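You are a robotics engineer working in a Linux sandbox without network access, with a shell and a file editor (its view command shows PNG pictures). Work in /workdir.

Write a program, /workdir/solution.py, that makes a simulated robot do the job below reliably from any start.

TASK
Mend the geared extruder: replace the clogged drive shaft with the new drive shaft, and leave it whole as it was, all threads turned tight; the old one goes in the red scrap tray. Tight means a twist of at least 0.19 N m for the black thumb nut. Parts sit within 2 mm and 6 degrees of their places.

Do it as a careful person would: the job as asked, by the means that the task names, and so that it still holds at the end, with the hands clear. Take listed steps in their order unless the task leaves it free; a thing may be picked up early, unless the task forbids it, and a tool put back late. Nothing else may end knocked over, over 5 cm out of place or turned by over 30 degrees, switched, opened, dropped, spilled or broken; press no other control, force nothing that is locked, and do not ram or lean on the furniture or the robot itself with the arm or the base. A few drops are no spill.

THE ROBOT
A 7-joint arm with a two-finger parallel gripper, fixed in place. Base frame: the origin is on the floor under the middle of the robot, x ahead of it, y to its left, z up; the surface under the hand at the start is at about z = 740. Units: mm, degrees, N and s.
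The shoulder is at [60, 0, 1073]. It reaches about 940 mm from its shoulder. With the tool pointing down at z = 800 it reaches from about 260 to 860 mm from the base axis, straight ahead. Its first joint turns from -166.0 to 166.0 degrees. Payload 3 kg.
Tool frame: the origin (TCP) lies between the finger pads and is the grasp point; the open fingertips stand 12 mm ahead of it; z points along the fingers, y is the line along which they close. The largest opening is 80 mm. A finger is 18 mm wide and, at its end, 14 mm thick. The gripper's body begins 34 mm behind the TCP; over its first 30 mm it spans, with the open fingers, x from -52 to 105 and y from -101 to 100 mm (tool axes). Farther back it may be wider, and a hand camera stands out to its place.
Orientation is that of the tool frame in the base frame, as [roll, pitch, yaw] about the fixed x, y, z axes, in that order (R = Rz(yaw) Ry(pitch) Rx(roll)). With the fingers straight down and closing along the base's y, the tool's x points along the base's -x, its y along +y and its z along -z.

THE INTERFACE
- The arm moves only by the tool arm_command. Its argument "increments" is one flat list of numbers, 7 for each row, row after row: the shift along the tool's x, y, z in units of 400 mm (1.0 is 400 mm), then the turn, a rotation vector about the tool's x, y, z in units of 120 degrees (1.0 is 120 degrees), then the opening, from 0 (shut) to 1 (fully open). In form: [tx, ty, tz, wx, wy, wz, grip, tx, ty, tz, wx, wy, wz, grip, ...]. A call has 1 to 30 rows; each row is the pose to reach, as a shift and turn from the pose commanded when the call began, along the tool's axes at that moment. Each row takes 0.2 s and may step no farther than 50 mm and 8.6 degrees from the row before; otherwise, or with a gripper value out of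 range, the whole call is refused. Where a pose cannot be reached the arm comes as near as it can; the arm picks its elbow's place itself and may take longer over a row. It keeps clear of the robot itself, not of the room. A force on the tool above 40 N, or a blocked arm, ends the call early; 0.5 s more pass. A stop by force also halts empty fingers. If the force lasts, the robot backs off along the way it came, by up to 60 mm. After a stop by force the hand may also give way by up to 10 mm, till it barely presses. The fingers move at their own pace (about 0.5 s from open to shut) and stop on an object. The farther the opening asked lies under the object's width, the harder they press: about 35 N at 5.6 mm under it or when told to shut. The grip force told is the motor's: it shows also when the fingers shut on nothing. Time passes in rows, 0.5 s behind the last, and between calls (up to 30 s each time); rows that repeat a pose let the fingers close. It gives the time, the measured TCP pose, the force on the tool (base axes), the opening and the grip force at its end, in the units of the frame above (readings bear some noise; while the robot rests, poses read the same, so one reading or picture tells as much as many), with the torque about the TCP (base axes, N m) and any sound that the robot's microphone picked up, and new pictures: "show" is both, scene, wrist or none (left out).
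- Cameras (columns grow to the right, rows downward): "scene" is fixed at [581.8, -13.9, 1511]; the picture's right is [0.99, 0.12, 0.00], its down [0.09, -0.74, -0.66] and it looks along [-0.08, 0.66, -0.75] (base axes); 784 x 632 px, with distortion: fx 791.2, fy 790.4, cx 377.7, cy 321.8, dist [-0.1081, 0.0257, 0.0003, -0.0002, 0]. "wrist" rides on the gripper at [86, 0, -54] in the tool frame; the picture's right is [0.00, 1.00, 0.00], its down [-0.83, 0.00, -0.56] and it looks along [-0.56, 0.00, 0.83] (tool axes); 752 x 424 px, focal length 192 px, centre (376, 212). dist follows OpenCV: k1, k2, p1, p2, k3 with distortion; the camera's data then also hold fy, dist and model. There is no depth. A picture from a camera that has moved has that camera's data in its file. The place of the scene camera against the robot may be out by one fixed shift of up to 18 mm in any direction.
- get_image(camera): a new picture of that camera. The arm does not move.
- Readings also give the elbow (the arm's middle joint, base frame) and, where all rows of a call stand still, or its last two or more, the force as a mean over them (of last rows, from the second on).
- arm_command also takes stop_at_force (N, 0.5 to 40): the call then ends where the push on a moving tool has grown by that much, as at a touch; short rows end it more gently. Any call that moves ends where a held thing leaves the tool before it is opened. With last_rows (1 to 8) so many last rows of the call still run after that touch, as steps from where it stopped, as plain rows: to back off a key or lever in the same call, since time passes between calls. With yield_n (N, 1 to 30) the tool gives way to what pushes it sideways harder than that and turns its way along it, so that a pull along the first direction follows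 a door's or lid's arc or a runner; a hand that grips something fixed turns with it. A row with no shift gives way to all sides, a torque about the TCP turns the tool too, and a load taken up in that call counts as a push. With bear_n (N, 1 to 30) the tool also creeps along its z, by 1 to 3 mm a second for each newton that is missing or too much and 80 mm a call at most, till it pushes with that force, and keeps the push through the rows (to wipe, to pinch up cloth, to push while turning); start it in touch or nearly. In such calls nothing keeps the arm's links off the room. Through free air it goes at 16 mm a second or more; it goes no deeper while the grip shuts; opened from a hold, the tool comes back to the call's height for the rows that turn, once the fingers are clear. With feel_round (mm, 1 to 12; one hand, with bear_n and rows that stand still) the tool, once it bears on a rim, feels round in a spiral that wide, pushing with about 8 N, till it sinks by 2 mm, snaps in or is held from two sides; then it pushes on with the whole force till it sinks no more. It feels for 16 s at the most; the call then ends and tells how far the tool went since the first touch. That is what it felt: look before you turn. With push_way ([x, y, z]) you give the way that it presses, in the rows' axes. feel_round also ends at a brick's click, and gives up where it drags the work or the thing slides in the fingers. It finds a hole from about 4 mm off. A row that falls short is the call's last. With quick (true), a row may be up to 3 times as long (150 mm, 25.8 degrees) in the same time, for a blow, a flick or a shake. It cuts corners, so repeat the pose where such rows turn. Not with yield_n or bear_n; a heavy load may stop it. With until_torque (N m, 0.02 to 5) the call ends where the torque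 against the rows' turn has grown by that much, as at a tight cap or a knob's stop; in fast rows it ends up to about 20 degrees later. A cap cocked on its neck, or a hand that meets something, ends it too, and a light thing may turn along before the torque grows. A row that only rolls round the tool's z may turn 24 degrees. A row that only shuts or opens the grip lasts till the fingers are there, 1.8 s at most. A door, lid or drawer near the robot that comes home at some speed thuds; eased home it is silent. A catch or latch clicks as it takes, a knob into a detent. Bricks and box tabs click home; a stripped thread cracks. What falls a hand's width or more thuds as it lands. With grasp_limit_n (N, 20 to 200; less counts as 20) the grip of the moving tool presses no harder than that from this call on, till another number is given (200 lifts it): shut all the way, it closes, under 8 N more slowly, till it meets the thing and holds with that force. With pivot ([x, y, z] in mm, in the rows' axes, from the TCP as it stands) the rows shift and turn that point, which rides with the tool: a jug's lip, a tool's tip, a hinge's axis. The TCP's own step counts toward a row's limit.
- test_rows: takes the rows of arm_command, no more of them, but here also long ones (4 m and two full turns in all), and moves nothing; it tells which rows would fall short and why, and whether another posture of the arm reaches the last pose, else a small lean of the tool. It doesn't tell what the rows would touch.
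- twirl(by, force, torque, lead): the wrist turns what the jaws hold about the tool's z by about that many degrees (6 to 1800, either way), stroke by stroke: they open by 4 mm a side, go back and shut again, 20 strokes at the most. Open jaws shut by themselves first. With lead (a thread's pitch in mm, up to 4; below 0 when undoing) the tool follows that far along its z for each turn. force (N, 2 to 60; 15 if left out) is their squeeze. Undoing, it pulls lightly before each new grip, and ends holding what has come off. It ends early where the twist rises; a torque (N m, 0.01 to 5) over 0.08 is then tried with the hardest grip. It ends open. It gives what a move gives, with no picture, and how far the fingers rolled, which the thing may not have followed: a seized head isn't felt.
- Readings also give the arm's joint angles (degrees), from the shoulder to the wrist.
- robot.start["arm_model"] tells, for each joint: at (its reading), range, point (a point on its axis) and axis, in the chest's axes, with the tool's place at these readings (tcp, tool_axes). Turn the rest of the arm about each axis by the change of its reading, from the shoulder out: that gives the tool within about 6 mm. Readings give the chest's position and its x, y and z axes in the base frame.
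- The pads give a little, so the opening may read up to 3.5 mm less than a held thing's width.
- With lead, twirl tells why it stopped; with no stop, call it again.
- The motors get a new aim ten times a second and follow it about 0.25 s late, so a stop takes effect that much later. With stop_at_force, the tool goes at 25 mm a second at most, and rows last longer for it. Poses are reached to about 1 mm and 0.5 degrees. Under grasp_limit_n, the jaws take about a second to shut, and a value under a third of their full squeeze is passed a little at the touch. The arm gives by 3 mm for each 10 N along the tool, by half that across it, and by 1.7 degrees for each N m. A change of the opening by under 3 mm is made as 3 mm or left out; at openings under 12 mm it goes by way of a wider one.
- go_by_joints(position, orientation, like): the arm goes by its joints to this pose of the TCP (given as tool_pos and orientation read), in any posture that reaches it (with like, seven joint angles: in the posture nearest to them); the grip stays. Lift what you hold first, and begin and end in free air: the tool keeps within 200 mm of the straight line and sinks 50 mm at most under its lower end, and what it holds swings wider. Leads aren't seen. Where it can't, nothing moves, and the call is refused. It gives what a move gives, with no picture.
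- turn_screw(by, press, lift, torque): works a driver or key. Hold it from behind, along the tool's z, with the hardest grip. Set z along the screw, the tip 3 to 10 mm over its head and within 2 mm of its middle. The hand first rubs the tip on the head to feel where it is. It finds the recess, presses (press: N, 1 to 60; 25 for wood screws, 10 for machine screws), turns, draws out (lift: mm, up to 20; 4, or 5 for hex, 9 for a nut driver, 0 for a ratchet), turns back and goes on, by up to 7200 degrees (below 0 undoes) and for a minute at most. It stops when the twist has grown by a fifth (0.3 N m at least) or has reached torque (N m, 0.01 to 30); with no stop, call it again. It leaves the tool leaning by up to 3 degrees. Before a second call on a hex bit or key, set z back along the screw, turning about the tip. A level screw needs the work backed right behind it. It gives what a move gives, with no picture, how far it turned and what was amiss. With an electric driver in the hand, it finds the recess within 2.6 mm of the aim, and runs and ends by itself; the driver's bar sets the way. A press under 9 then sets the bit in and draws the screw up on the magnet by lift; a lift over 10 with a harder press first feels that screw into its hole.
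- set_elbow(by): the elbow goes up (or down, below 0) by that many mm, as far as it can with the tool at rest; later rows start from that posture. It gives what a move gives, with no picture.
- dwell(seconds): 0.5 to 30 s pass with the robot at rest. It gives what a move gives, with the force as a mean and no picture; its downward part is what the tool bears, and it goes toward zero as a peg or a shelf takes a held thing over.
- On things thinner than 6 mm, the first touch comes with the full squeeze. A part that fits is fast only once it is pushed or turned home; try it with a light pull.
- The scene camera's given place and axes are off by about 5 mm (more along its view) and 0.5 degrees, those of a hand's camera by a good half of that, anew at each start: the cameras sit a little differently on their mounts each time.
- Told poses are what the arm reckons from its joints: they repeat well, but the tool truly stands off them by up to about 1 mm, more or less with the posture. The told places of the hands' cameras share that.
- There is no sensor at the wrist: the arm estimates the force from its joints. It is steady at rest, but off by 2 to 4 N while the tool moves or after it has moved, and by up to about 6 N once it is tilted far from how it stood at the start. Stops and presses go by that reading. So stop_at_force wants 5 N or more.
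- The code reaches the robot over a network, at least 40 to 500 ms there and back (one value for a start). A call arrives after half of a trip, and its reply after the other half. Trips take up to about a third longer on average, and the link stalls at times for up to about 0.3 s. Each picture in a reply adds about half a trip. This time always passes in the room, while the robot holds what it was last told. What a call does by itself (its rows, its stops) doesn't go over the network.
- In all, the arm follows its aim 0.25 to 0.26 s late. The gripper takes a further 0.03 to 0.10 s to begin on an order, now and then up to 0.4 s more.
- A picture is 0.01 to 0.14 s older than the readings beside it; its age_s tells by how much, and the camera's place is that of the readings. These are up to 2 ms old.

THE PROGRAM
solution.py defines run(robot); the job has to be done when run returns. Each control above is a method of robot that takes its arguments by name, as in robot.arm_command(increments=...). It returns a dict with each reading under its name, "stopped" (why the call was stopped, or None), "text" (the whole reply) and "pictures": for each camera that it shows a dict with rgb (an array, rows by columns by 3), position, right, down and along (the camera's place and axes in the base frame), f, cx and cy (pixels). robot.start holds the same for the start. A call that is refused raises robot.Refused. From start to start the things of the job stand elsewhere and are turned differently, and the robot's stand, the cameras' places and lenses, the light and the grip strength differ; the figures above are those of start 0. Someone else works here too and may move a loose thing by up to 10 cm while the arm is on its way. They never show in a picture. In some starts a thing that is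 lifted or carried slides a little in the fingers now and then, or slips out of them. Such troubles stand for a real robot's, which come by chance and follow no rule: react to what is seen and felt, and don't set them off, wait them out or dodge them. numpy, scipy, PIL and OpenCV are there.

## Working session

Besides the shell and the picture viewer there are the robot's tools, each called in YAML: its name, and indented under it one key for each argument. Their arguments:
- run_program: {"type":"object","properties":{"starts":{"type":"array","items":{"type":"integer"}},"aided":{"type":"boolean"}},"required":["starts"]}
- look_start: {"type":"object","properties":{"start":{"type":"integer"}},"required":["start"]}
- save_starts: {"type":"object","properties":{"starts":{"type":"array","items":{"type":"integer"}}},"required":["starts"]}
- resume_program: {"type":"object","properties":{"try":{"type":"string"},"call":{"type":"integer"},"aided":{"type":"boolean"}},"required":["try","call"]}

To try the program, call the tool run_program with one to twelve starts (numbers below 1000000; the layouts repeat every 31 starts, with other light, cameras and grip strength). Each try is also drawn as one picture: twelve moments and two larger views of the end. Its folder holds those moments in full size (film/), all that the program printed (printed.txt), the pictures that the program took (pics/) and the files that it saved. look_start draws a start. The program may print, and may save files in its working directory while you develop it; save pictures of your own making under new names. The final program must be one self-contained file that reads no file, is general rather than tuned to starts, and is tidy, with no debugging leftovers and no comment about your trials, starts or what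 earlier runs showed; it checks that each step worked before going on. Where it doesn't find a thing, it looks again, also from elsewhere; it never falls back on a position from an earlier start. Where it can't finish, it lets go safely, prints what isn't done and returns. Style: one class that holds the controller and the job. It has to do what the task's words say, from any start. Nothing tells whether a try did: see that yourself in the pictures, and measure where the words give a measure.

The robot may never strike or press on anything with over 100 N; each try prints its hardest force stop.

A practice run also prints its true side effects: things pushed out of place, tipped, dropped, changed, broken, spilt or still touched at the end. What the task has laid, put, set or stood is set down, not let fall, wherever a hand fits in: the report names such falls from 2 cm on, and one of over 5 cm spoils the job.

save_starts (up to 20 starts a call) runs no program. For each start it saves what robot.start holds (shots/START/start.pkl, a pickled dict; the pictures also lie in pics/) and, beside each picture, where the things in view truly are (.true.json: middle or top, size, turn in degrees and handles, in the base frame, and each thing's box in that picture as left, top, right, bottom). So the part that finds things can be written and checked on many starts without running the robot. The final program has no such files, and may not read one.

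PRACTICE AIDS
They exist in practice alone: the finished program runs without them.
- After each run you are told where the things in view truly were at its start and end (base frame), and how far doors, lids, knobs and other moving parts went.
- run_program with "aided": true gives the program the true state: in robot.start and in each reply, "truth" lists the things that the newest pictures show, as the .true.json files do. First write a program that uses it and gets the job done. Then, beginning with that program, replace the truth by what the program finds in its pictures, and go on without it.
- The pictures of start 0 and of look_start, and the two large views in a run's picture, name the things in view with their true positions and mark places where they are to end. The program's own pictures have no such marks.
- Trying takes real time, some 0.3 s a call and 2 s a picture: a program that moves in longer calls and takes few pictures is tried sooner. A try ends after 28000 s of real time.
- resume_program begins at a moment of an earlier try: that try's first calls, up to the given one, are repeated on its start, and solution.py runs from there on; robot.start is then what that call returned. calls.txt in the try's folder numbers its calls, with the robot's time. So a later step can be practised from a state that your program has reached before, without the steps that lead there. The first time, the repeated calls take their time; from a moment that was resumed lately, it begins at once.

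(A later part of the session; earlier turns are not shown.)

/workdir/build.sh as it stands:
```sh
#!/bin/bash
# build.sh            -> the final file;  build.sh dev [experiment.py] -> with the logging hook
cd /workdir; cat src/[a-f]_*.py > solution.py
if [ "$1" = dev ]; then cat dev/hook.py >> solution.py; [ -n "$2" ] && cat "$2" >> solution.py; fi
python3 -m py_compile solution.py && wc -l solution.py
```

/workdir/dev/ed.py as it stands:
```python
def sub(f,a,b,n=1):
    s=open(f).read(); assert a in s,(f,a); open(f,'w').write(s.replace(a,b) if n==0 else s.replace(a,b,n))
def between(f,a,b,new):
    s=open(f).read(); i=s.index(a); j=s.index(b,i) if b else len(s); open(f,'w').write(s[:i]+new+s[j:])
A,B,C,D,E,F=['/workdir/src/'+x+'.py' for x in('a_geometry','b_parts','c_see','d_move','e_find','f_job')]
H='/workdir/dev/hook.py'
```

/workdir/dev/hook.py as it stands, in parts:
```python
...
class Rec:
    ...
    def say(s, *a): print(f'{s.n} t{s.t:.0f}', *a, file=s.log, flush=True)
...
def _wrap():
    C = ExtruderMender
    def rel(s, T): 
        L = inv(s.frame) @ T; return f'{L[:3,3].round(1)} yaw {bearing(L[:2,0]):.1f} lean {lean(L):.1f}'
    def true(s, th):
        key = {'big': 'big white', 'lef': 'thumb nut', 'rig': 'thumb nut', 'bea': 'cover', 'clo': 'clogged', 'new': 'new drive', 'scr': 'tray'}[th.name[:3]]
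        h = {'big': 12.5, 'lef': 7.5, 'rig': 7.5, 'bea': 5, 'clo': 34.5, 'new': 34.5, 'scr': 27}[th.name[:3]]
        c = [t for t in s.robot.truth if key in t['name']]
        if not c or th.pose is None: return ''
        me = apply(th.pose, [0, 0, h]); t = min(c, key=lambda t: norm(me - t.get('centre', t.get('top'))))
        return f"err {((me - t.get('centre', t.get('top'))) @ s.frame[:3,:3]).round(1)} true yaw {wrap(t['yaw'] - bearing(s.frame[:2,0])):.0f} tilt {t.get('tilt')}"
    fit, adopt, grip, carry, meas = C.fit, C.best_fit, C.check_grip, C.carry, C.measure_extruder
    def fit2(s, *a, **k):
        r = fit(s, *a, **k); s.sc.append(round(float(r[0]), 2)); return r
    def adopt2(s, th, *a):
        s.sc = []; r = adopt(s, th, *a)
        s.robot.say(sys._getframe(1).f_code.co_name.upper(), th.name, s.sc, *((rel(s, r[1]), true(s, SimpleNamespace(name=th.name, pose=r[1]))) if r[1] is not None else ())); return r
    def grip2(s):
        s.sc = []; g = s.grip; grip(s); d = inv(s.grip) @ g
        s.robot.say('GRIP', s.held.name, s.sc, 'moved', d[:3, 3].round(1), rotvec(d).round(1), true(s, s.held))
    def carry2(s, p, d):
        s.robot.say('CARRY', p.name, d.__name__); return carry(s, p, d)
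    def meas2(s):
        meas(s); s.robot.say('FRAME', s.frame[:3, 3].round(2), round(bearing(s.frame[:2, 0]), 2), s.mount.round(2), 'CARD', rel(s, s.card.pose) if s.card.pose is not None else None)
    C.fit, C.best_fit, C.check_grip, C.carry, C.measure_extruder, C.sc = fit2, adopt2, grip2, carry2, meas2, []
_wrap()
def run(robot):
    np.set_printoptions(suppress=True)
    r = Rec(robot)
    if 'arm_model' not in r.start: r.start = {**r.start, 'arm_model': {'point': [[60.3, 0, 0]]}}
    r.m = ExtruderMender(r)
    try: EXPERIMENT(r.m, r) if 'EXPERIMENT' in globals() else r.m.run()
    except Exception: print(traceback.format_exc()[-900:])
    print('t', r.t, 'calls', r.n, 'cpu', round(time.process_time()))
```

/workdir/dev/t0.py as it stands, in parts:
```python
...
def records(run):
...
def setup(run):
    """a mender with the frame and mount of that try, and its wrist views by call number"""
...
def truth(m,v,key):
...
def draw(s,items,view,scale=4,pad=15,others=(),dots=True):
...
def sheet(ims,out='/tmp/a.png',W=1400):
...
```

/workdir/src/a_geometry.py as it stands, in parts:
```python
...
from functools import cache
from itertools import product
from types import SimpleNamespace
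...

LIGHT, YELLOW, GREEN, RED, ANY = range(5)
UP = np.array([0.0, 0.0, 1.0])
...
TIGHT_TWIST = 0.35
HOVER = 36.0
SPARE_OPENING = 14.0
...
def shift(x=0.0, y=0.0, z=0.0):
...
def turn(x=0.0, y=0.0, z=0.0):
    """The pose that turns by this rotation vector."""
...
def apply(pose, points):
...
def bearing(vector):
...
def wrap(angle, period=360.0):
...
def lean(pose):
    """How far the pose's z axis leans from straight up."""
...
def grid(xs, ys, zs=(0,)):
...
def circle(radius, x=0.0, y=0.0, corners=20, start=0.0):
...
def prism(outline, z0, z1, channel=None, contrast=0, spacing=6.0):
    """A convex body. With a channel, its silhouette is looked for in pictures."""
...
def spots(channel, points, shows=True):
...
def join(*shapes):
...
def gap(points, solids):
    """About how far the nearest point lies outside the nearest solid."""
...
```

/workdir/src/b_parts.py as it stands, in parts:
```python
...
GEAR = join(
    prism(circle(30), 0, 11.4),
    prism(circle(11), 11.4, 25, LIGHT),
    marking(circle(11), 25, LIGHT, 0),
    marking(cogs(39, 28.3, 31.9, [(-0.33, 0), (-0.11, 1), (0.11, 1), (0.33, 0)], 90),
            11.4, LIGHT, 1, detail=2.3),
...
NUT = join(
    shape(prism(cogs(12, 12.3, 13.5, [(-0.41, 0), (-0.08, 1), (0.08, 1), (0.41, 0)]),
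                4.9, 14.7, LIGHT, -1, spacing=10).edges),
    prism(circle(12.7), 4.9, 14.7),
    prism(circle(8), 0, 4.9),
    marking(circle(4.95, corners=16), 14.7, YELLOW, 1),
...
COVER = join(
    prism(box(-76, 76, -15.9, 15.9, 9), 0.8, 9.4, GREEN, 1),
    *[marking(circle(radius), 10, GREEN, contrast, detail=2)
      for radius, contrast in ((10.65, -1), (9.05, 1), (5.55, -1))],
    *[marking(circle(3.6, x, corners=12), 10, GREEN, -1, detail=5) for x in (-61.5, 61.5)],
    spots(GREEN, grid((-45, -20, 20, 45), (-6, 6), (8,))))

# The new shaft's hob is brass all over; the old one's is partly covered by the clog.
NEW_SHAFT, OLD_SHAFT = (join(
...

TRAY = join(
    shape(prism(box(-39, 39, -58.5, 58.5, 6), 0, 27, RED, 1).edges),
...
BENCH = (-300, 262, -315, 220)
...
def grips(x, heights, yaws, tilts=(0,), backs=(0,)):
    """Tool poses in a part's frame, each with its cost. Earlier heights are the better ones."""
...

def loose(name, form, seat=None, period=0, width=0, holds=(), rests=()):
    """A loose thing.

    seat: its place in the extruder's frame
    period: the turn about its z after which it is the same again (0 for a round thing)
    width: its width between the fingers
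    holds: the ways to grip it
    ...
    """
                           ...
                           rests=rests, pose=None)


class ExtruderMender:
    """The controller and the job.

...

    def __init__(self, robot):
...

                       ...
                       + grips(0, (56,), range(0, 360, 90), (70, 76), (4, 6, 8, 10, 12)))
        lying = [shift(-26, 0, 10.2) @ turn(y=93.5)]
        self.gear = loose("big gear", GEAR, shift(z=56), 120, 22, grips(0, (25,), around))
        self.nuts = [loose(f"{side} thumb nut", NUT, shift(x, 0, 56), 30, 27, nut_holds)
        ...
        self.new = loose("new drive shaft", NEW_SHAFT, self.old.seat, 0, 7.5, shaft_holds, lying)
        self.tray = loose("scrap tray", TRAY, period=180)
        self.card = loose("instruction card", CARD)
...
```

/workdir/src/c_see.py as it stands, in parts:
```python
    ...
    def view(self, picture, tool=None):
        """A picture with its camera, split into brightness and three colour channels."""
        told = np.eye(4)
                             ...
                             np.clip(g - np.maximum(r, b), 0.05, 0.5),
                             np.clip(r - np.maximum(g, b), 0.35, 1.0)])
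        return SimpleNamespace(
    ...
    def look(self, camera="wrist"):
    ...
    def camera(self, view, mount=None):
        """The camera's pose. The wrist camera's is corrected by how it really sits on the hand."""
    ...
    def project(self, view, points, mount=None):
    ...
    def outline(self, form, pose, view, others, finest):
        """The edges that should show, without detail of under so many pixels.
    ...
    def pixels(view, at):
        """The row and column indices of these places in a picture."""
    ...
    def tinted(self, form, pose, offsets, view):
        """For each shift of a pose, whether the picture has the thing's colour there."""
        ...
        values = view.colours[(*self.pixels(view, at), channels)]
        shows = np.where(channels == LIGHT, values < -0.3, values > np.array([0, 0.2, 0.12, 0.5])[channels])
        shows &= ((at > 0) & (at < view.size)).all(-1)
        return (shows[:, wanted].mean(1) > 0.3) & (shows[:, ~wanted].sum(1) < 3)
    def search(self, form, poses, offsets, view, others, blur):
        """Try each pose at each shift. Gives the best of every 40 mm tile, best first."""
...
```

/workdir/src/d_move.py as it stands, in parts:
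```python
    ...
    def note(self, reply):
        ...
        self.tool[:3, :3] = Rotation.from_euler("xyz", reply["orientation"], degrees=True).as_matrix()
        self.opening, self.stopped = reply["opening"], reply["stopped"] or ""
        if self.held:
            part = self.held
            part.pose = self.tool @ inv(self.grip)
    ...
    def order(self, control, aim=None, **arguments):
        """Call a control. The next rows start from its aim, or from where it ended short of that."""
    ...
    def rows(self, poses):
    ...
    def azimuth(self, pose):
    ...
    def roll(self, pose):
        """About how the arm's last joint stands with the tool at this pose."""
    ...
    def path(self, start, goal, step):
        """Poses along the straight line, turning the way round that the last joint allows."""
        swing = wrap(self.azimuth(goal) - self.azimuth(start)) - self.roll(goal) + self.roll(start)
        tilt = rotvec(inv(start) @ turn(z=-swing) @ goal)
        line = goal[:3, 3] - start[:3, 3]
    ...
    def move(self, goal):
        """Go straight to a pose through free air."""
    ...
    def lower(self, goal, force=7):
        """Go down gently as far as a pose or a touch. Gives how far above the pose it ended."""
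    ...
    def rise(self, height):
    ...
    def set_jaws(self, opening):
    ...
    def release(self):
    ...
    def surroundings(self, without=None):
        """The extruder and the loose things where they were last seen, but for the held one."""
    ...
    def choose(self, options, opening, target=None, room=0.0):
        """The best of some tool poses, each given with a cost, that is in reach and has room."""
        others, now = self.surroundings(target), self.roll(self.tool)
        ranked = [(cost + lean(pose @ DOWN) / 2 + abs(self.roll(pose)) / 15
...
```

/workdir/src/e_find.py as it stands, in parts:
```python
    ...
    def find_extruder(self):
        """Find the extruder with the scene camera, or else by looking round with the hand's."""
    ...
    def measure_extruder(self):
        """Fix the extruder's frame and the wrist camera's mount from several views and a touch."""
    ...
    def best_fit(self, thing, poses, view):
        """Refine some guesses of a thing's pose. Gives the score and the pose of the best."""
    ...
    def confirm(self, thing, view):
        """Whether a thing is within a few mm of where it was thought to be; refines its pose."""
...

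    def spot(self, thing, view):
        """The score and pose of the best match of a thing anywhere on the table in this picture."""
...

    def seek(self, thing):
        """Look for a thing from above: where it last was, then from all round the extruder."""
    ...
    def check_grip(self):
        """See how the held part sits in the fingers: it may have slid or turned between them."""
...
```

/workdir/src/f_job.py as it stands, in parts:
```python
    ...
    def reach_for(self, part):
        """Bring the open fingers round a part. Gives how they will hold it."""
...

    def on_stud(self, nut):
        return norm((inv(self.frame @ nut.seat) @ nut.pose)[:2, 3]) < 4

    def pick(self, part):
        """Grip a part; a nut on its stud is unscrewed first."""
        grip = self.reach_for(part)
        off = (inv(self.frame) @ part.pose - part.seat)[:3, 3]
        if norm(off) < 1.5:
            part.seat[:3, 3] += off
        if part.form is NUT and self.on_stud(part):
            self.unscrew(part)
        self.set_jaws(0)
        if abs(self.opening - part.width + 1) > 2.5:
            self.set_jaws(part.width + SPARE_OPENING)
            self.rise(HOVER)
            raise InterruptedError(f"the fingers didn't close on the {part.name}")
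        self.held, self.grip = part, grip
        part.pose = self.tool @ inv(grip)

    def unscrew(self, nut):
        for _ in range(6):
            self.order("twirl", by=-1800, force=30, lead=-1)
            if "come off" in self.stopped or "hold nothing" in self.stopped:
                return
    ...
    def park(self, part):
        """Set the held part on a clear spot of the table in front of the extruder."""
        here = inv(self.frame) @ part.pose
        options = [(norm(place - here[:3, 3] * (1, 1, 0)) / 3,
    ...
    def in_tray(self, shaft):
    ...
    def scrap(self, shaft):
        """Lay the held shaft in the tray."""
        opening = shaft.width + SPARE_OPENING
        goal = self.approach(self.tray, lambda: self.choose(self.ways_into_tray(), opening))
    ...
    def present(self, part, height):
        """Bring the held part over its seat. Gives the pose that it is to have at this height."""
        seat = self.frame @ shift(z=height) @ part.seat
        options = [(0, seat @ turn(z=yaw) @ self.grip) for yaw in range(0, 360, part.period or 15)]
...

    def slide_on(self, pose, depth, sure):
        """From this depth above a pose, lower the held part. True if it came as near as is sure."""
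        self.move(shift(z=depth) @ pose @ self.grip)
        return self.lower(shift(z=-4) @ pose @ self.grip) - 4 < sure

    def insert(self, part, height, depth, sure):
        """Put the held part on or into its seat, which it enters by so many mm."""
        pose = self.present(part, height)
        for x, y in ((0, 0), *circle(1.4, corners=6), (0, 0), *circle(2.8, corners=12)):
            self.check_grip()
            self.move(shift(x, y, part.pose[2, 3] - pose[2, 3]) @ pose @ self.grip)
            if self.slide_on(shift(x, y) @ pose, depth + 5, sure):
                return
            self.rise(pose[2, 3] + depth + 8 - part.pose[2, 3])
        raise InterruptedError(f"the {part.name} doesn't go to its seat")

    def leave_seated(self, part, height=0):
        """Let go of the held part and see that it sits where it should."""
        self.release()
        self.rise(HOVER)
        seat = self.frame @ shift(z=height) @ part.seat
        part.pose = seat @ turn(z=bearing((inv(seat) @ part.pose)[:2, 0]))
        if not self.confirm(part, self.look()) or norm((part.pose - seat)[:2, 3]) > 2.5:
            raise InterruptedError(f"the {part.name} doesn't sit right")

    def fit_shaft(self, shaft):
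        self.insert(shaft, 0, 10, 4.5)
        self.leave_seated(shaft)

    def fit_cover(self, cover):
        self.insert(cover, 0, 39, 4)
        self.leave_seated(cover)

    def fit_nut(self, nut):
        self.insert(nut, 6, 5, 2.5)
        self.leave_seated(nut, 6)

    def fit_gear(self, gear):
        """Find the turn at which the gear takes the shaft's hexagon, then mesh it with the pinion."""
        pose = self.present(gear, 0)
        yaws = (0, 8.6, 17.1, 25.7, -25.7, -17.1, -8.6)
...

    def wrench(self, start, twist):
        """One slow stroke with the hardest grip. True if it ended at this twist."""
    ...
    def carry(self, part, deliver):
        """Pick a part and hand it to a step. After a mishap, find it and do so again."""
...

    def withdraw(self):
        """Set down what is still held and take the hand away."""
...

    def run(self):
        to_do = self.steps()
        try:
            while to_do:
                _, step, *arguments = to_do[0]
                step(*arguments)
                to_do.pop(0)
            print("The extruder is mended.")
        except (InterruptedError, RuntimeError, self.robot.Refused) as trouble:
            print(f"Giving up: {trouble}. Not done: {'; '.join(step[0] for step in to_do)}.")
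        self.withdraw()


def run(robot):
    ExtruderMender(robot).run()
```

```bash
cd /workdir/dev; python3 - <<'E'
from ed import *
# roll
sub(D,'''        self.opening, self.stopped = reply["opening"], reply["stopped"] or ""
''','''        self.opening, self.stopped = reply["opening"], reply["stopped"] or ""
        self.last_joint = reply["joint angles"][-1]
''')
sub(D,'''        swing = wrap(self.azimuth(goal) - self.azimuth(start)) - self.roll(goal) + self.roll(start)
''','''        roll = self.last_joint + wrap(self.roll(start) - self.last_joint)
        swing = wrap(self.azimuth(goal) - self.azimuth(start)) - self.roll(goal) + roll
        swing = wrap(swing) if abs(wrap(swing)) < 20 else swing
''')
sub(D,'others, now = self.surroundings(target), self.roll(self.tool)','others, now = self.surroundings(target), self.last_joint')
# shaft
between(B,"# The new shaft's hob","TRAY = join",'''# The new shaft's hob is brass all over; the old one's is partly covered by the pink clog.
NEW_SHAFT, OLD_SHAFT = (join(
    prism(circle(3.95, corners=12), 0, 9.9, ANY, spacing=3),
    prism(circle(8.9, corners=24), 9.9, 27.8, *hob, spacing=3),
    prism(circle(3.9, corners=24), 27.8, 69, ANY, spacing=3),
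    spots(colour, grid((-4, 4), (-4, 4), heights)),
    spots(colour, [*grid([0], [0], (45, 55, 65)), *grid((-12, 12), (-12, 12), (19,))], False))
    for hob, colour, heights in (((YELLOW, 1), YELLOW, (13, 25)), ((ANY, 0), PINK, (18, 20))))

''')
sub(A,'LIGHT, YELLOW, GREEN, RED, ANY = range(5)','LIGHT, YELLOW, GREEN, RED, PINK, ANY = range(6)')
sub(C,'''                             np.clip(r - np.maximum(g, b), 0.35, 1.0)])''','''                             np.clip(r - np.maximum(g, b), 0.35, 1.0),
                             np.clip(np.minimum(r, b) - g, 0.05, 0.3)])''')
sub(C,'three colour channels','four colour channels')
sub(C,'''        shows = np.where(channels == LIGHT, values < -0.3, values > np.array([0, 0.2, 0.12, 0.5])[channels])
''','''        least = np.array([-0.3, 0.2, 0.12, 0.5, 0.1])[channels]
        shows = (values > least) != (channels == LIGHT)
''')
E
grep -h "gripper_force" -r /workdir/runs/03[3-6]*/calls.txt 2>/dev/null | head -3; ls /workdir/runs | tail -40 | tr '\n' ' '; ls /workdir/runs/035_start30; grep -n "SPOT\|CONFIRM" /workdir/runs/035_start30/log.txt | grep -i "clog\|tray" | cut -c1-200
```

```text
017_start0 017_start1 017_start11 017_start13 017_start16 017_start23 018_start11 019_start11 019_start26 020_start11 021_start11 022_start11 022_start42 023_start11 023_start42 024_start19 025_start11 025_start42 026_start42 027_start0 027_start16 028_start0 028_start1 028_start13 028_start16 029_start1 030_start0 031_start0 032_start0 033_start0 034_start0 035_start1 035_start11 035_start12 035_start13 035_start16 035_start18 035_start23 035_start30 036_start23 calls.txt
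film
film.png
log.txt
pics
printed.txt
rec.pkl
solution.py
10:13 t35 SPOT scrap tray [0.65, 0.65, 0.65, 0.63, 0.67, 0.65, 0.65, 0.64] [ -16.1 -101.5    0. ] yaw 106.8 lean 0.0 err [-0.3  2.2 12.8] true yaw 106 tilt 0
11:13 t35 SPOT scrap tray [0.57, 0.56, 0.4, 0.39, 0.38, 0.27, 0.48, 0.27] [ -15.4 -103.4    0. ] yaw 106.4 lean 0.0 err [ 0.5  0.4 12.8] true yaw 106 tilt 0
12:13 t35 SPOT scrap tray [0.42, 0.43, 0.5, 0.36, 0.49, 0.35, 0.22, 0.23] [ -15.2 -103.1    0. ] yaw 106.5 lean 0.0 err [ 0.6  0.7 12.8] true yaw 106 tilt 0
13:13 t35 SPOT scrap tray [0.47, 0.31, 0.4, 0.37, 0.29, 0.37, 0.22, 0.53] [ -14.1 -101.5    0. ] yaw 105.8 lean 0.0 err [ 1.7  2.2 12.8] true yaw 106 tilt 0
90:80 t521 CONFIRM clogged drive shaft [0.53, 0.53] [-0.4  1.4 16. ] yaw -0.0 lean 0.0 err [-0.1  1.9  0.3] true yaw 0 tilt 0
97:87 t535 CONFIRM scrap tray [0.52, 0.63, 0.52, 0.5] [ -13.6 -103.1    0. ] yaw 106.4 lean 0.0 err [ 2.2  0.7 12.8] true yaw 106 tilt 0
105:95 t550 SPOT clogged drive shaft [0.3, 0.33, 0.4, 0.4, 0.0, 0.37, 0.29, 0.28] [ -5.9 -57.8  10.2] yaw -5.0 lean 93.6 err [-25.8  48.8  -5.2] true yaw 106 tilt 90
108:98 t558 SPOT clogged drive shaft [0.28, 0.4, 0.3, 0.37, 0.27, 0.37, 0.31, 0.3] [-39.5 -65.4  10.2] yaw -160.1 lean 94.1 err [ 7.5 49.5 -5.4] true yaw 106 tilt 90
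```

```bash
cd /workdir/dev; cat > /tmp/gf.py <<'E'
exec(open('/workdir/dev/t0.py').read())
for run in sorted(glob.glob('/workdir/runs/0[23]*_start*/rec.pkl')):
    run=run.split('/')[-2]
    if run[:3] not in('028','035'): continue
    rec=records(run); g=[o.get('gripper_force',0) for n,k,o in rec if isinstance(o,dict)]
    print(run,len(rec),max(g))
E
python3 /tmp/gf.py; du -sh /workdir/runs; df -h /workdir | tail -1
```

```text
028_start0 205 35.7
028_start1 205 44.7
028_start13 19 0.2
028_start16 238 41.8
035_start1 224 44.7
035_start11 241 41.4
035_start12 49 36.3
035_start13 49 37.2
035_start16 230 41.9
035_start18 49 33.5
035_start23 233 44.6
035_start30 100 44.6
1.4G	/workdir/runs
/dev/vda        252G  2.8G   79G   4% /
```

```bash
cd /workdir/dev; python3 - <<'E'
from ed import *
between(B,'def loose(','class ExtruderMender','''def loose(name, form, seat=None, perches=(), period=0, width=0, holds=(), rests=()):
    """A loose thing. It has a pose once it is seen, and is home once it is fitted and checked.

    seat: its place in the extruder's frame
    perches: the heights at which it can rest on or over its seat
    period: the turn about its z after which it is the same again (0 for a round thing)
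    width: its width between the fingers
    holds: the ways to grip it
    rests: the ways in which it can lie on the table, other than upright
    """
    return SimpleNamespace(name=name, form=form, seat=seat, perches=perches, period=period,
                           width=width, holds=holds, rests=rests, pose=None, home=False)


''')
between(B,'        self.gear = loose(','        self.tray = loose','''        self.gear = loose("big gear", GEAR, shift(z=56), (0, 19), 120, 22, grips(0, (25,), around))
        self.nuts = [loose(f"{side} thumb nut", NUT, shift(x, 0, 56), (0, 6), 30, 27, nut_holds)
                     for side, x in (("left", -61.5), ("right", 61.5))]
        self.cover = loose("bearing cover", COVER, shift(z=46), (0,), 180, 32, grips(36, (13,), (0, 180)))
        seat = shift(z=16)
        self.old, self.new = (loose(f"{kind} drive shaft", form, seat, (0,), 0, 7.5, shaft_holds, lying)
                              for kind, form in (("clogged", OLD_SHAFT), ("new", NEW_SHAFT)))
''')
between(E,'    def spot(self, thing, view):','    def seek(','''    def on_seat(self, part):
        """Whether a part was last seen on or right over its seat."""
        return (part.pose is not None and lean(part.pose) < 10
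                and norm((self.frame @ part.seat - part.pose)[:2, 3]) < 4)

    def spot(self, thing, view):
        """The score and pose of the best match of a thing on the table or its seat in this picture."""
        cells = grid(np.arange(*BENCH[:2], 2.5), np.arange(*BENCH[2:], 2.5)) @ self.frame[:3, :3].T
        cells = cells[norm(cells + self.frame[:3, 3] - self.camera(view)[:3, 3], axis=1) < 380]
        turns = [turn(z=yaw) for yaw in range(0, thing.period or 1, 6)]
        poses = turns + [turn(z=yaw) @ rest for rest in thing.rests for yaw in range(0, 360, 8)]
        others = self.surroundings(thing).solids
        found = self.search(thing.form, [self.frame @ pose for pose in poses], cells, view, others, 1.5)
        middle = thing.form.skin.mean(0, keepdims=True)
        found = [pose for pose in found[:40] if gap(apply(pose, middle), others) > 2][:8]
        if not (thing is self.new and self.on_seat(self.old)):
            for height in thing.perches:
                poses = [self.frame @ shift(z=height) @ thing.seat @ pose for pose in turns]
                found += self.search(thing.form, poses, np.zeros((1, 3)), view, others, 1.5)[:2]
        return self.best_fit(thing, found, view)

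''')
between(F,'    def on_stud(','    def unscrew(','''    def pick(self, part):
        """Grip a part, unless it is held already. A nut on its stud is unscrewed first."""
        if self.held:
            return
        grip = self.reach_for(part)
        part.home = False
        off = (inv(self.frame) @ part.pose - part.seat)[:3, 3]
        if norm(off) < 1.5:
            part.seat[:3, 3] += off
        if part.form is NUT and self.on_seat(part):
            self.unscrew(part)
        self.set_jaws(0)
        if abs(self.opening - part.width + 1) > 2.5:
            self.set_jaws(part.width + SPARE_OPENING)
            self.rise(HOVER)
            raise InterruptedError(f"the fingers didn't close on the {part.name}")
        self.held, self.grip = part, grip
        part.pose = self.tool @ inv(grip)

''')
sub(F,'''        """Set the held part on a clear spot of the table in front of the extruder."""
''','''        """Set a part on a clear spot of the table in front of the extruder."""
        self.pick(part)
''')
sub(F,'''        """Lay the held shaft in the tray."""
''','''        """Lay the shaft in the tray."""
        self.pick(shaft)
''')
sub(F,'''        """Bring the held part over its seat. Gives the pose that it is to have at this height."""
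''','''        """Bring a part over its seat. Gives the pose that it is to have at this height."""
        self.pick(part)
''')
between(F,'    def slide_on(','    def fit_gear(','''    def slide_on(self, pose, depth, sure):
        """From this depth above a pose, lower the held part. True if it came as near as is sure."""
        self.move(shift(z=depth) @ pose @ self.grip)
        return self.lower(shift(z=-4) @ pose @ self.grip) - 4 < sure

    def insert(self, part, height, depth, sure):
        """Put a part on or into its seat. Where it catches, lift it a little and try it nearby."""
        pose = self.present(part, height)
        nudges = [(0, 0, 0), (0, 0, 0.7), (0, 0, -0.7)]
        nudges += [(x, y, 0) for x, y in (*circle(1.2, corners=6), *circle(2.6, corners=10))]
        for x, y, yaw in nudges:
            self.check_grip()
            nudged = shift(x, y) @ pose @ turn(z=yaw)
            self.move(shift(z=part.pose[2, 3] - pose[2, 3]) @ nudged @ self.grip)
            if self.slide_on(nudged, depth + 5, sure):
                return
            self.rise(4)
            depth = part.pose[2, 3] - pose[2, 3] - 5
        raise InterruptedError(f"the {part.name} doesn't go to its seat")

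    def check_seat(self, part, view, height=0):
        """See that a part sits at this height over its seat."""
        seat = self.frame @ shift(z=height) @ part.seat
        part.pose = seat @ turn(z=bearing((inv(seat) @ part.pose)[:2, 0]))
        return self.confirm(part, view) and norm((part.pose - seat)[:2, 3]) < 2.5

    def leave_seated(self, part, height=0):
        """Let go of the held part and see that it sits where it should. Gives the picture."""
        self.release()
        self.rise(HOVER)
        view = self.look()
        if not self.check_seat(part, view, height):
            raise InterruptedError(f"the {part.name} doesn't sit right")
        part.home = not height
        return view

    def fit_shaft(self, shaft):
        self.insert(shaft, 0, 10, 4.5)
        self.leave_seated(shaft)

    def fit_cover(self, cover):
        """Put the cover over the shaft and the studs, and see that the shaft stands out of it."""
        self.insert(cover, 0, 39, 4)
        if not self.check_seat(self.new, self.leave_seated(cover)):
            self.seek(self.new)
            self.new.home = self.on_seat(self.new)

    def fit_nut(self, nut):
        self.insert(nut, 6, 5, 2.5)
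        self.leave_seated(nut, 6)

''')
between(F,'    def wrench(','    def withdraw(','''    def wrench(self, nut):
        """One slow stroke with the hardest grip. Gives how far the nut is seen to have followed."""
        self.reach_for(nut)
        before = nut.pose
        poses = [self.aim @ turn(z=1.5 * row) for row in range(30)]
        self.jaws = 0
        self.order("arm_command", poses[-1], increments=self.rows(poses), until_torque=2 * TIGHT_TWIST)
        self.set_jaws(nut.width + SPARE_OPENING)
        self.rise(HOVER)
        if not self.check_seat(nut, self.look()):
            raise InterruptedError(f"the {nut.name} hasn't come down onto the cover")
        return abs(wrap(bearing((inv(before) @ nut.pose)[:2, 0]), nut.period))

    def tighten(self, nut):
        """Run a nut down its stud, then wrench it until even the hardest grip leaves it standing."""
        self.reach_for(nut)
        for _ in range(6):
            self.order("twirl", by=1800, force=30, lead=1, torque=TIGHT_TWIST)
            if "torque asked for" in self.stopped:
                break
        self.rise(HOVER)
        if not self.check_seat(nut, self.look()):
            raise InterruptedError(f"the {nut.name} hasn't come down onto the cover")
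        nut.home = any(self.wrench(nut) < 7 and stroke > 0 for stroke in range(5))

    # ------------------------------------------------------------ the job

    def steps(self):
        """What is still to be done, with how and to which part, by where the parts were last seen."""
        stack = [self.new, self.cover, *self.nuts, self.gear]
        missing = list(dropwhile(lambda part: part.home, stack))
        steps = [("take off", self.park, part) for part in missing[:0:-1] if self.on_seat(part)]
        if not self.in_tray(self.old):
            steps.append(("scrap", self.scrap, self.old))
        fits = {id(NEW_SHAFT): self.fit_shaft, id(COVER): self.fit_cover, id(GEAR): self.fit_gear}
        for part in missing:
            if part.form is not NUT:
                steps.append(("fit", fits[id(part.form)], part))
                continue
            if part is not missing[0] or not self.on_seat(part):
                steps.append(("put on", self.fit_nut, part))
            steps.append(("tighten", self.tighten, part))
        return steps

    def attempt(self, step, part):
        """Do a step. After a mishap, do it again while the part is held, or else find the part."""
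        for _ in range(3):
            try:
                return step(part)
            except InterruptedError as mishap:
                print(f"Trying again: {mishap}.")
                if not self.held:
                    with suppress(InterruptedError):
                        self.set_jaws(part.width + SPARE_OPENING)
                        self.seek(part)
                    return
        raise RuntimeError(f"the {part.name} can't be brought to its place")

''')
between(F,'    def run(self):','def run(robot)','''    def run(self):
        undone = "all of the job"
        try:
            self.find_extruder()
            self.measure_extruder()
            for _ in range(40):
                steps = self.steps()
                if not steps:
                    print("The extruder is mended.")
                    break
                undone = "; ".join(f"{what} the {part.name}" for what, _, part in steps)
                self.attempt(*steps[0][1:])
            else:
                raise RuntimeError("too many mishaps")
        except (InterruptedError, RuntimeError, self.robot.Refused) as trouble:
            print(f"Giving up: {trouble}. Not done: {undone}.")
        self.withdraw()


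''')
sub(A,'from itertools import product','from itertools import dropwhile, product')
sub(H,'''fit, adopt, grip, carry, meas = C.fit, C.best_fit, C.check_grip, C.carry, C.measure_extruder''','''fit, adopt, grip, carry, meas = C.fit, C.best_fit, C.check_grip, C.attempt, C.measure_extruder''')
sub(H,'''    def carry2(s, p, d):
        s.robot.say('CARRY', p.name, d.__name__); return carry(s, p, d)''','''    def carry2(s, d, p):
        s.robot.say('CARRY', p.name, d.__name__); return carry(s, d, p)''')
sub(H,'C.check_grip, C.carry, C.measure_extruder, C.sc','C.check_grip, C.attempt, C.measure_extruder, C.sc')
sub(H,'''    r = Rec(robot)
''','''    r = Rec(robot)
    import builtins
    globals()['print'] = lambda *a, **k: (builtins.print(*a, **k), k or r.say('SAY', *a))
''')
E
cd ..; ./build.sh dev; grep -n "CONFIRM bearing\|CONFIRM big\|CONFIRM new" runs/035_start{1,11,16,23}/log.txt | cut -c1-170
```

```text
1143 solution.py
runs/035_start1/log.txt:22:16 t67 CONFIRM big gear [0.6, 0.6, 0.6, 0.6] [ 0.1 -0.6 56. ] yaw -0.0 lean 0.0 err [0.9 0.3 0.7] true yaw 0 tilt 0
runs/035_start1/log.txt:76:67 t494 CONFIRM bearing cover [0.66, 0.66, 0.66, 0.67] [-0.2 -0.1 46. ] yaw -0.0 lean 0.0 err [0.7 0.8 0.2] true yaw 0 tilt 0
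runs/035_start1/log.txt:110:99 t560 CONFIRM new drive shaft [0.42, 0.42] [118.5 -70.8   0. ] yaw -0.0 lean 0.0 err [ 1.2  2.9 -0.3] true yaw -5 tilt 0
runs/035_start1/log.txt:122:111 t581 CONFIRM new drive shaft [0.5, 0.49] [ 0.6  0.6 16. ] yaw 0.1 lean 0.0 err [1.5 1.5 0.7] true yaw -15 tilt 0
runs/035_start1/log.txt:126:114 t586 CONFIRM bearing cover [0.67, 0.67, 0.67, 0.67] [-100.5 -148.9    0. ] yaw -30.2 lean 0.0 err [-0.1  1.3  0.2] true yaw -30 tilt 0
runs/035_start1/log.txt:138:126 t609 CONFIRM bearing cover [0.68, 0.68, 0.68, 0.69] [ 0.4  0.4 46. ] yaw -0.1 lean 0.0 err [0.5 0.6 0.2] true yaw 0 tilt 0
runs/035_start1/log.txt:212:197 t1032 CONFIRM big gear [0.64, 0.64, 0.65, 0.64] [   1.  -103.9    0. ] yaw 0.5 lean 0.0 err [0.3 0.2 0.7] true yaw 0 tilt 0
runs/035_start1/log.txt:237:222 t1074 CONFIRM big gear [0.58, 0.58, 0.58, 0.58] [ 0.2  0.2 56. ] yaw -0.7 lean 0.0 err [0.3 0.4 0.7] true yaw -1 tilt 0
runs/035_start11/log.txt:40:34 t92 CONFIRM big gear [0.63, 0.63, 0.63, 0.63] [-0.1 -0.4 56. ] yaw 0.1 lean 0.0 err [1.3 0.8 1.2] true yaw 0 tilt 0
runs/035_start11/log.txt:93:84 t513 CONFIRM bearing cover [0.69, 0.69, 0.69, 0.69] [-0.2 -0.2 46. ] yaw -0.0 lean 0.0 err [1.2 1.1 0.7] true yaw 0 tilt 0
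runs/035_start11/log.txt:127:116 t576 CONFIRM new drive shaft [0.51, 0.51] [  25.8 -166.1    0. ] yaw -0.0 lean 0.0 err [0.9 2.1 0.2] true yaw 92 tilt 0
runs/035_start11/log.txt:139:128 t594 CONFIRM new drive shaft [0.43, 0.43] [-0.2  1.1 16. ] yaw -0.1 lean 0.0 err [1.3 2.4 1.2] true yaw 87 tilt 0
runs/035_start11/log.txt:143:131 t598 CONFIRM bearing cover [0.67, 0.67, 0.67, 0.67] [ -60.3 -179.6    0. ] yaw -30.3 lean 0.0 err [0.8 1.7 0.7] true yaw -30 tilt 0
runs/035_start11/log.txt:160:148 t626 CONFIRM bearing cover [0.7, 0.71, 0.71, 0.71] [ 0.7 -0.3 46. ] yaw -0.5 lean 0.0 err [1.2 0.9 0.7] true yaw 0 tilt 0
runs/035_start11/log.txt:235:220 t1156 CONFIRM big gear [0.63, 0.63, 0.63, 0.63] [ -19.7 -104.3    0. ] yaw 0.1 lean 0.0 err [1.5 1.  1.2] true yaw 0 tilt 0
runs/035_start11/log.txt:254:239 t1185 CONFIRM big gear [0.62, 0.62, 0.62, 0.62] [ 0.2 -0.3 56. ] yaw 0.1 lean 0.0 err [1.7 0.9 1.2] true yaw 0 tilt 0
runs/035_start16/log.txt:22:16 t66 CONFIRM big gear [0.61, 0.61, 0.61, 0.61] [ 0.1 -0.1 56. ] yaw -0.1 lean 0.0 err [-0.3 -0.4  0.8] true yaw -0 tilt 0
runs/035_start16/log.txt:75:66 t480 CONFIRM bearing cover [0.63, 0.63, 0.64, 0.63] [ 0.3  0.  46. ] yaw -0.0 lean 0.0 err [-0.1 -0.2  0.3] true yaw -0 tilt 0
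runs/035_start16/log.txt:109:98 t541 CONFIRM new drive shaft [0.42, 0.43] [-230.8  -51.7    0. ] yaw 0.0 lean 0.0 err [-1.1  0.7 -0.2] true yaw 130 tilt 0
runs/035_start16/log.txt:122:111 t562 CONFIRM new drive shaft [0.42, 0.41] [ 0.1  0.5 16. ] yaw -29.8 lean 0.0 err [-0.3  0.3  0.8] true yaw 103 tilt 0
runs/035_start16/log.txt:126:114 t566 CONFIRM bearing cover [0.01] [ 100. -150.    0.] yaw 29.9 lean 0.0 err [-8.1 49.9  0.3] true yaw 30 tilt 0
runs/035_start16/log.txt:132:120 t578 CONFIRM bearing cover [0.59, 0.59, 0.59, 0.59] [ 108.  -200.1    0. ] yaw 29.7 lean 0.0 err [-0.1 -0.2  0.3] true yaw 30 tilt 0
runs/035_start16/log.txt:144:132 t599 CONFIRM bearing cover [0.66, 0.66, 0.66, 0.66] [-0.2  0.7 46. ] yaw -0.0 lean 0.0 err [-0.6 -0.5  0.3] true yaw -0 tilt 0
runs/035_start16/log.txt:218:203 t1020 CONFIRM big gear [0.65, 0.65, 0.65, 0.65] [   0.5 -104.4    0. ] yaw 0.5 lean 0.0 err [-0.7 -0.6  0.8] true yaw -0 tilt 0
runs/035_start16/log.txt:243:228 t1059 CONFIRM big gear [0.62, 0.62, 0.61, 0.61] [ 0.1  0.1 56. ] yaw 0.4 lean 0.0 err [-0.3 -0.2  0.8] true yaw -0 tilt 0
runs/035_start23/log.txt:22:16 t71 CONFIRM big gear [0.6, 0.6, 0.6, 0.6] [ 0.  -0.2 56. ] yaw 0.0 lean 0.0 err [0.8 0.1 0.3] true yaw -0 tilt 0
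runs/035_start23/log.txt:76:67 t504 CONFIRM bearing cover [0.69, 0.69, 0.69, 0.69] [-0.2  0.3 46. ] yaw -0.1 lean 0.0 err [ 0.6  0.6 -0.2] true yaw -0 tilt 0
runs/035_start23/log.txt:110:99 t569 CONFIRM new drive shaft [0.51, 0.51] [56.  92.3  0. ] yaw -0.0 lean 0.0 err [ 1.4  3.5 -0.7] true yaw 178 tilt 0
runs/035_start23/log.txt:123:112 t590 CONFIRM new drive shaft [0.52, 0.55] [-0.   2.1 16. ] yaw 14.9 lean 0.0 err [0.7 3.8 0.3] true yaw -179 tilt 0
runs/035_start23/log.txt:127:115 t595 CONFIRM bearing cover [0.68, 0.68, 0.67, 0.68] [ -99.7 -148.5    0. ] yaw -30.2 lean 0.0 err [ 0.1  1.6 -0.2] true yaw -30 tilt 0
runs/035_start23/log.txt:159:147 t648 CONFIRM bearing cover [0.65, 0.65, 0.64, 0.65] [-0.4 -0.2 46. ] yaw -0.4 lean 0.0 err [-0.3  0.8 -1.2] true yaw -0 tilt 1
runs/035_start23/log.txt:233:218 t1081 CONFIRM big gear [0.66, 0.66, 0.66, 0.66] [  -0.4 -105.1    0. ] yaw 0.1 lean 0.0 err [1.1 0.6 0.3] true yaw -0 tilt 0
runs/035_start23/log.txt:246:231 t1103 CONFIRM big gear [0.62, 0.63, 0.63, 0.62] [ 0.9 -0.3 56. ] yaw 0.9 lean 0.0 err [1.  0.7 0.3] true yaw 1 tilt 0
```

```bash
cd /workdir/dev; grep -n "SPOT clog" ../runs/035_start{1,11,16,23}/log.txt | cut -c1-200; cat > t14.py <<'E'
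exec(open('/workdir/dev/t0.py').read())
ims=[]
for run,c in (('035_start1',126),('035_start11',148),('035_start16',132),('035_start23',147)):
    m,V=setup(run); v=V[c]; m.cover.pose=m.frame@m.cover.seat; m.new.pose=m.frame@m.new.seat
    m.confirm(m.cover,v)
    others=m.surroundings(m.new).solids
    print(run,len(m.outline(m.new.form,m.new.pose,v,others,2)[0]),m.best_fit(m.new,[m.new.pose],v)[0], m.check_seat(m.new,v), (inv(m.frame)@m.new.pose)[:3,3],truth(m,v,'new drive'))
    ims.append(draw(m,[(m.new.form,m.new.pose)],v,others=others,pad=25))
sheet(ims)
for run in ('035_start1','035_start11','035_start16','035_start23','035_start30'):
    m,V=setup(run); log=open(f'/workdir/runs/{run}/log.txt').read()
    k=re.findall(r'CONFIRM scrap tray \[.*?\] \[(.*?)\] yaw (\S+)',log)[-1]
    m.tray.pose=m.frame@shift(*map(float,k[0].split()))@turn(z=float(k[1]))
    for c in re.findall(r'^(\d+) t\d+ SPOT clogged',log,re.M):
        v=V[int(c)]; t=time.time(); s,p=m.spot(m.old,v); L=inv(m.frame)@p if p is not None else np.eye(4)
        print(run,c,round(s,2),apply(L,[0,0,34.5]),round(lean(L)),truth(m,v,'clogged'),round(time.time()-t,1))
E
python3 t14.py
```

```text
../runs/035_start1/log.txt:106:96 t554 SPOT clogged drive shaft [0.54, 0.53, 0.32, 0.36, 0.33, 0.26, 0.28, 0.42] [205.8  53.9  10.1] yaw 90.0 lean 93.9 err [ 0.2  3.2 -5. ] true yaw 0 tilt 90
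../runs/035_start11/log.txt:123:113 t568 SPOT clogged drive shaft [0.47, 0.44, 0.37, 0.36, 0.21, 0.37, 0.23, 0.27] [205.9  46.1  10.2] yaw 91.6 lean 94.0 err [ 1.9  0.6 -4.5] true yaw 0 tilt 90
../runs/035_start16/log.txt:105:95 t533 SPOT clogged drive shaft [0.33, 0.43, 0.22, 0.38, 0.25, 0.32, 0.26, 0.32] [204.6  46.9  10.2] yaw 87.0 lean 93.5 err [-0.9  0.5 -4.6] true yaw -0 tilt 90
../runs/035_start23/log.txt:106:96 t561 SPOT clogged drive shaft [0.56, 0.33, 0.37, 0.47, 0.52, 0.33, 0.51, 0.35] [206.5  46.1  10.2] yaw 89.8 lean 94.4 err [ 1.2  1.6 -5.7] true yaw -0 tilt 90
035_start1 33 0.43965471562584985 True [ 1.95  0.38 16.  ] [(array([-0.1, -0.2, 49.8]), -15, 0)]
035_start11 32 0.33899444473044743 True [ 2.19  0.02 16.  ] [(array([-1.4, -1.3, 49.3]), 87, 0)]
035_start16 32 0.455665890940967 True [-1.64  0.39 16.  ] [(array([ 0.4,  0.2, 49.7]), 103, 0)]
035_start23 32 0.06812089788129833 False [-0.  0. 16.] [(array([-21.2,  -5.2,  39.2]), -72, 79)]
035_start1 96 0.53 [205.83  20.61   8.24] 93 [(array([205.6,  16.3,  12.8]), 0, 90)] 3.0
035_start11 113 0.47 [206.45  13.06   8.08] 93 [(array([204.5,  11.1,  12.3]), 0, 90)] 2.7
035_start16 95 0.45 [203.56  13.78   7.95] 94 [(array([204.4,  11.9,  12.7]), 0, 90)] 2.7
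035_start23 96 0.55 [206.26  13.06   7.75] 94 [(array([205. ,  10.1,  13.2]), 0, 90)] 3.4
035_start30 95 0.41 [ -15.29 -100.31    8.69] 93 [(array([ -14.4, -103.8,   13.2]), 106, 90)] 3.3
035_start30 98 0.45 [ -15.46 -100.86    8.18] 93 [(array([ -14.4, -103.8,   13.2]), 106, 90)] 3.5
```

View /tmp/a.png

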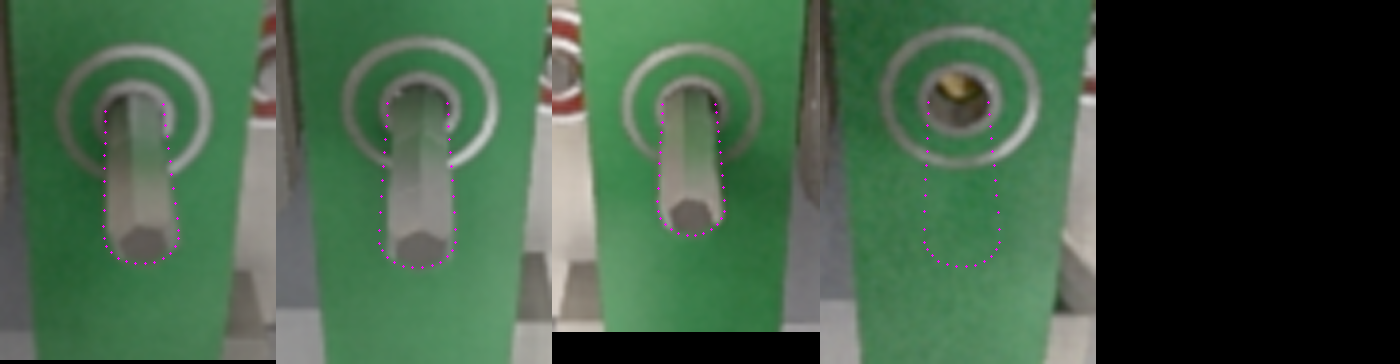

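```bash
cd /workdir/dev; python3 - <<'E'
from ed import *
sub(F,'''        if not self.check_seat(self.new, self.leave_seated(cover)):
            self.seek(self.new)
            self.new.home = self.on_seat(self.new)
''','''        view = self.leave_seated(cover)
        rod = spots(GREEN, grid([0], [0], (78, 81, 84)))
        self.new.home = not self.tinted(rod, self.frame, np.zeros((1, 3)), view).any()
''')
sub(B,'lying = [shift(-26, 0, 10.2) @ turn(y=93.5)]','lying = [shift(-26, 0, 9) @ turn(y=90)]')
E
cat > t14.py <<'E'
exec(open('/workdir/dev/t0.py').read())
for run,c in (('035_start1',126),('035_start11',148),('035_start16',132),('035_start23',147)):
    m,V=setup(run); v=V[c]
    P=grid([0],[0],(72,75,78,81,84)); print(v.colours[(*m.pixels(v,m.project(v,apply(m.frame,P))),GREEN)])
E
python3 t14.py; cd ..; ./build.sh dev
```

```text
[0.17 0.06 0.05 0.05 0.05]
[0.05 0.05 0.05 0.05 0.05]
[0.17 0.1  0.05 0.05 0.05]
[0.24 0.5  0.5  0.5  0.5 ]
1143 solution.py
```

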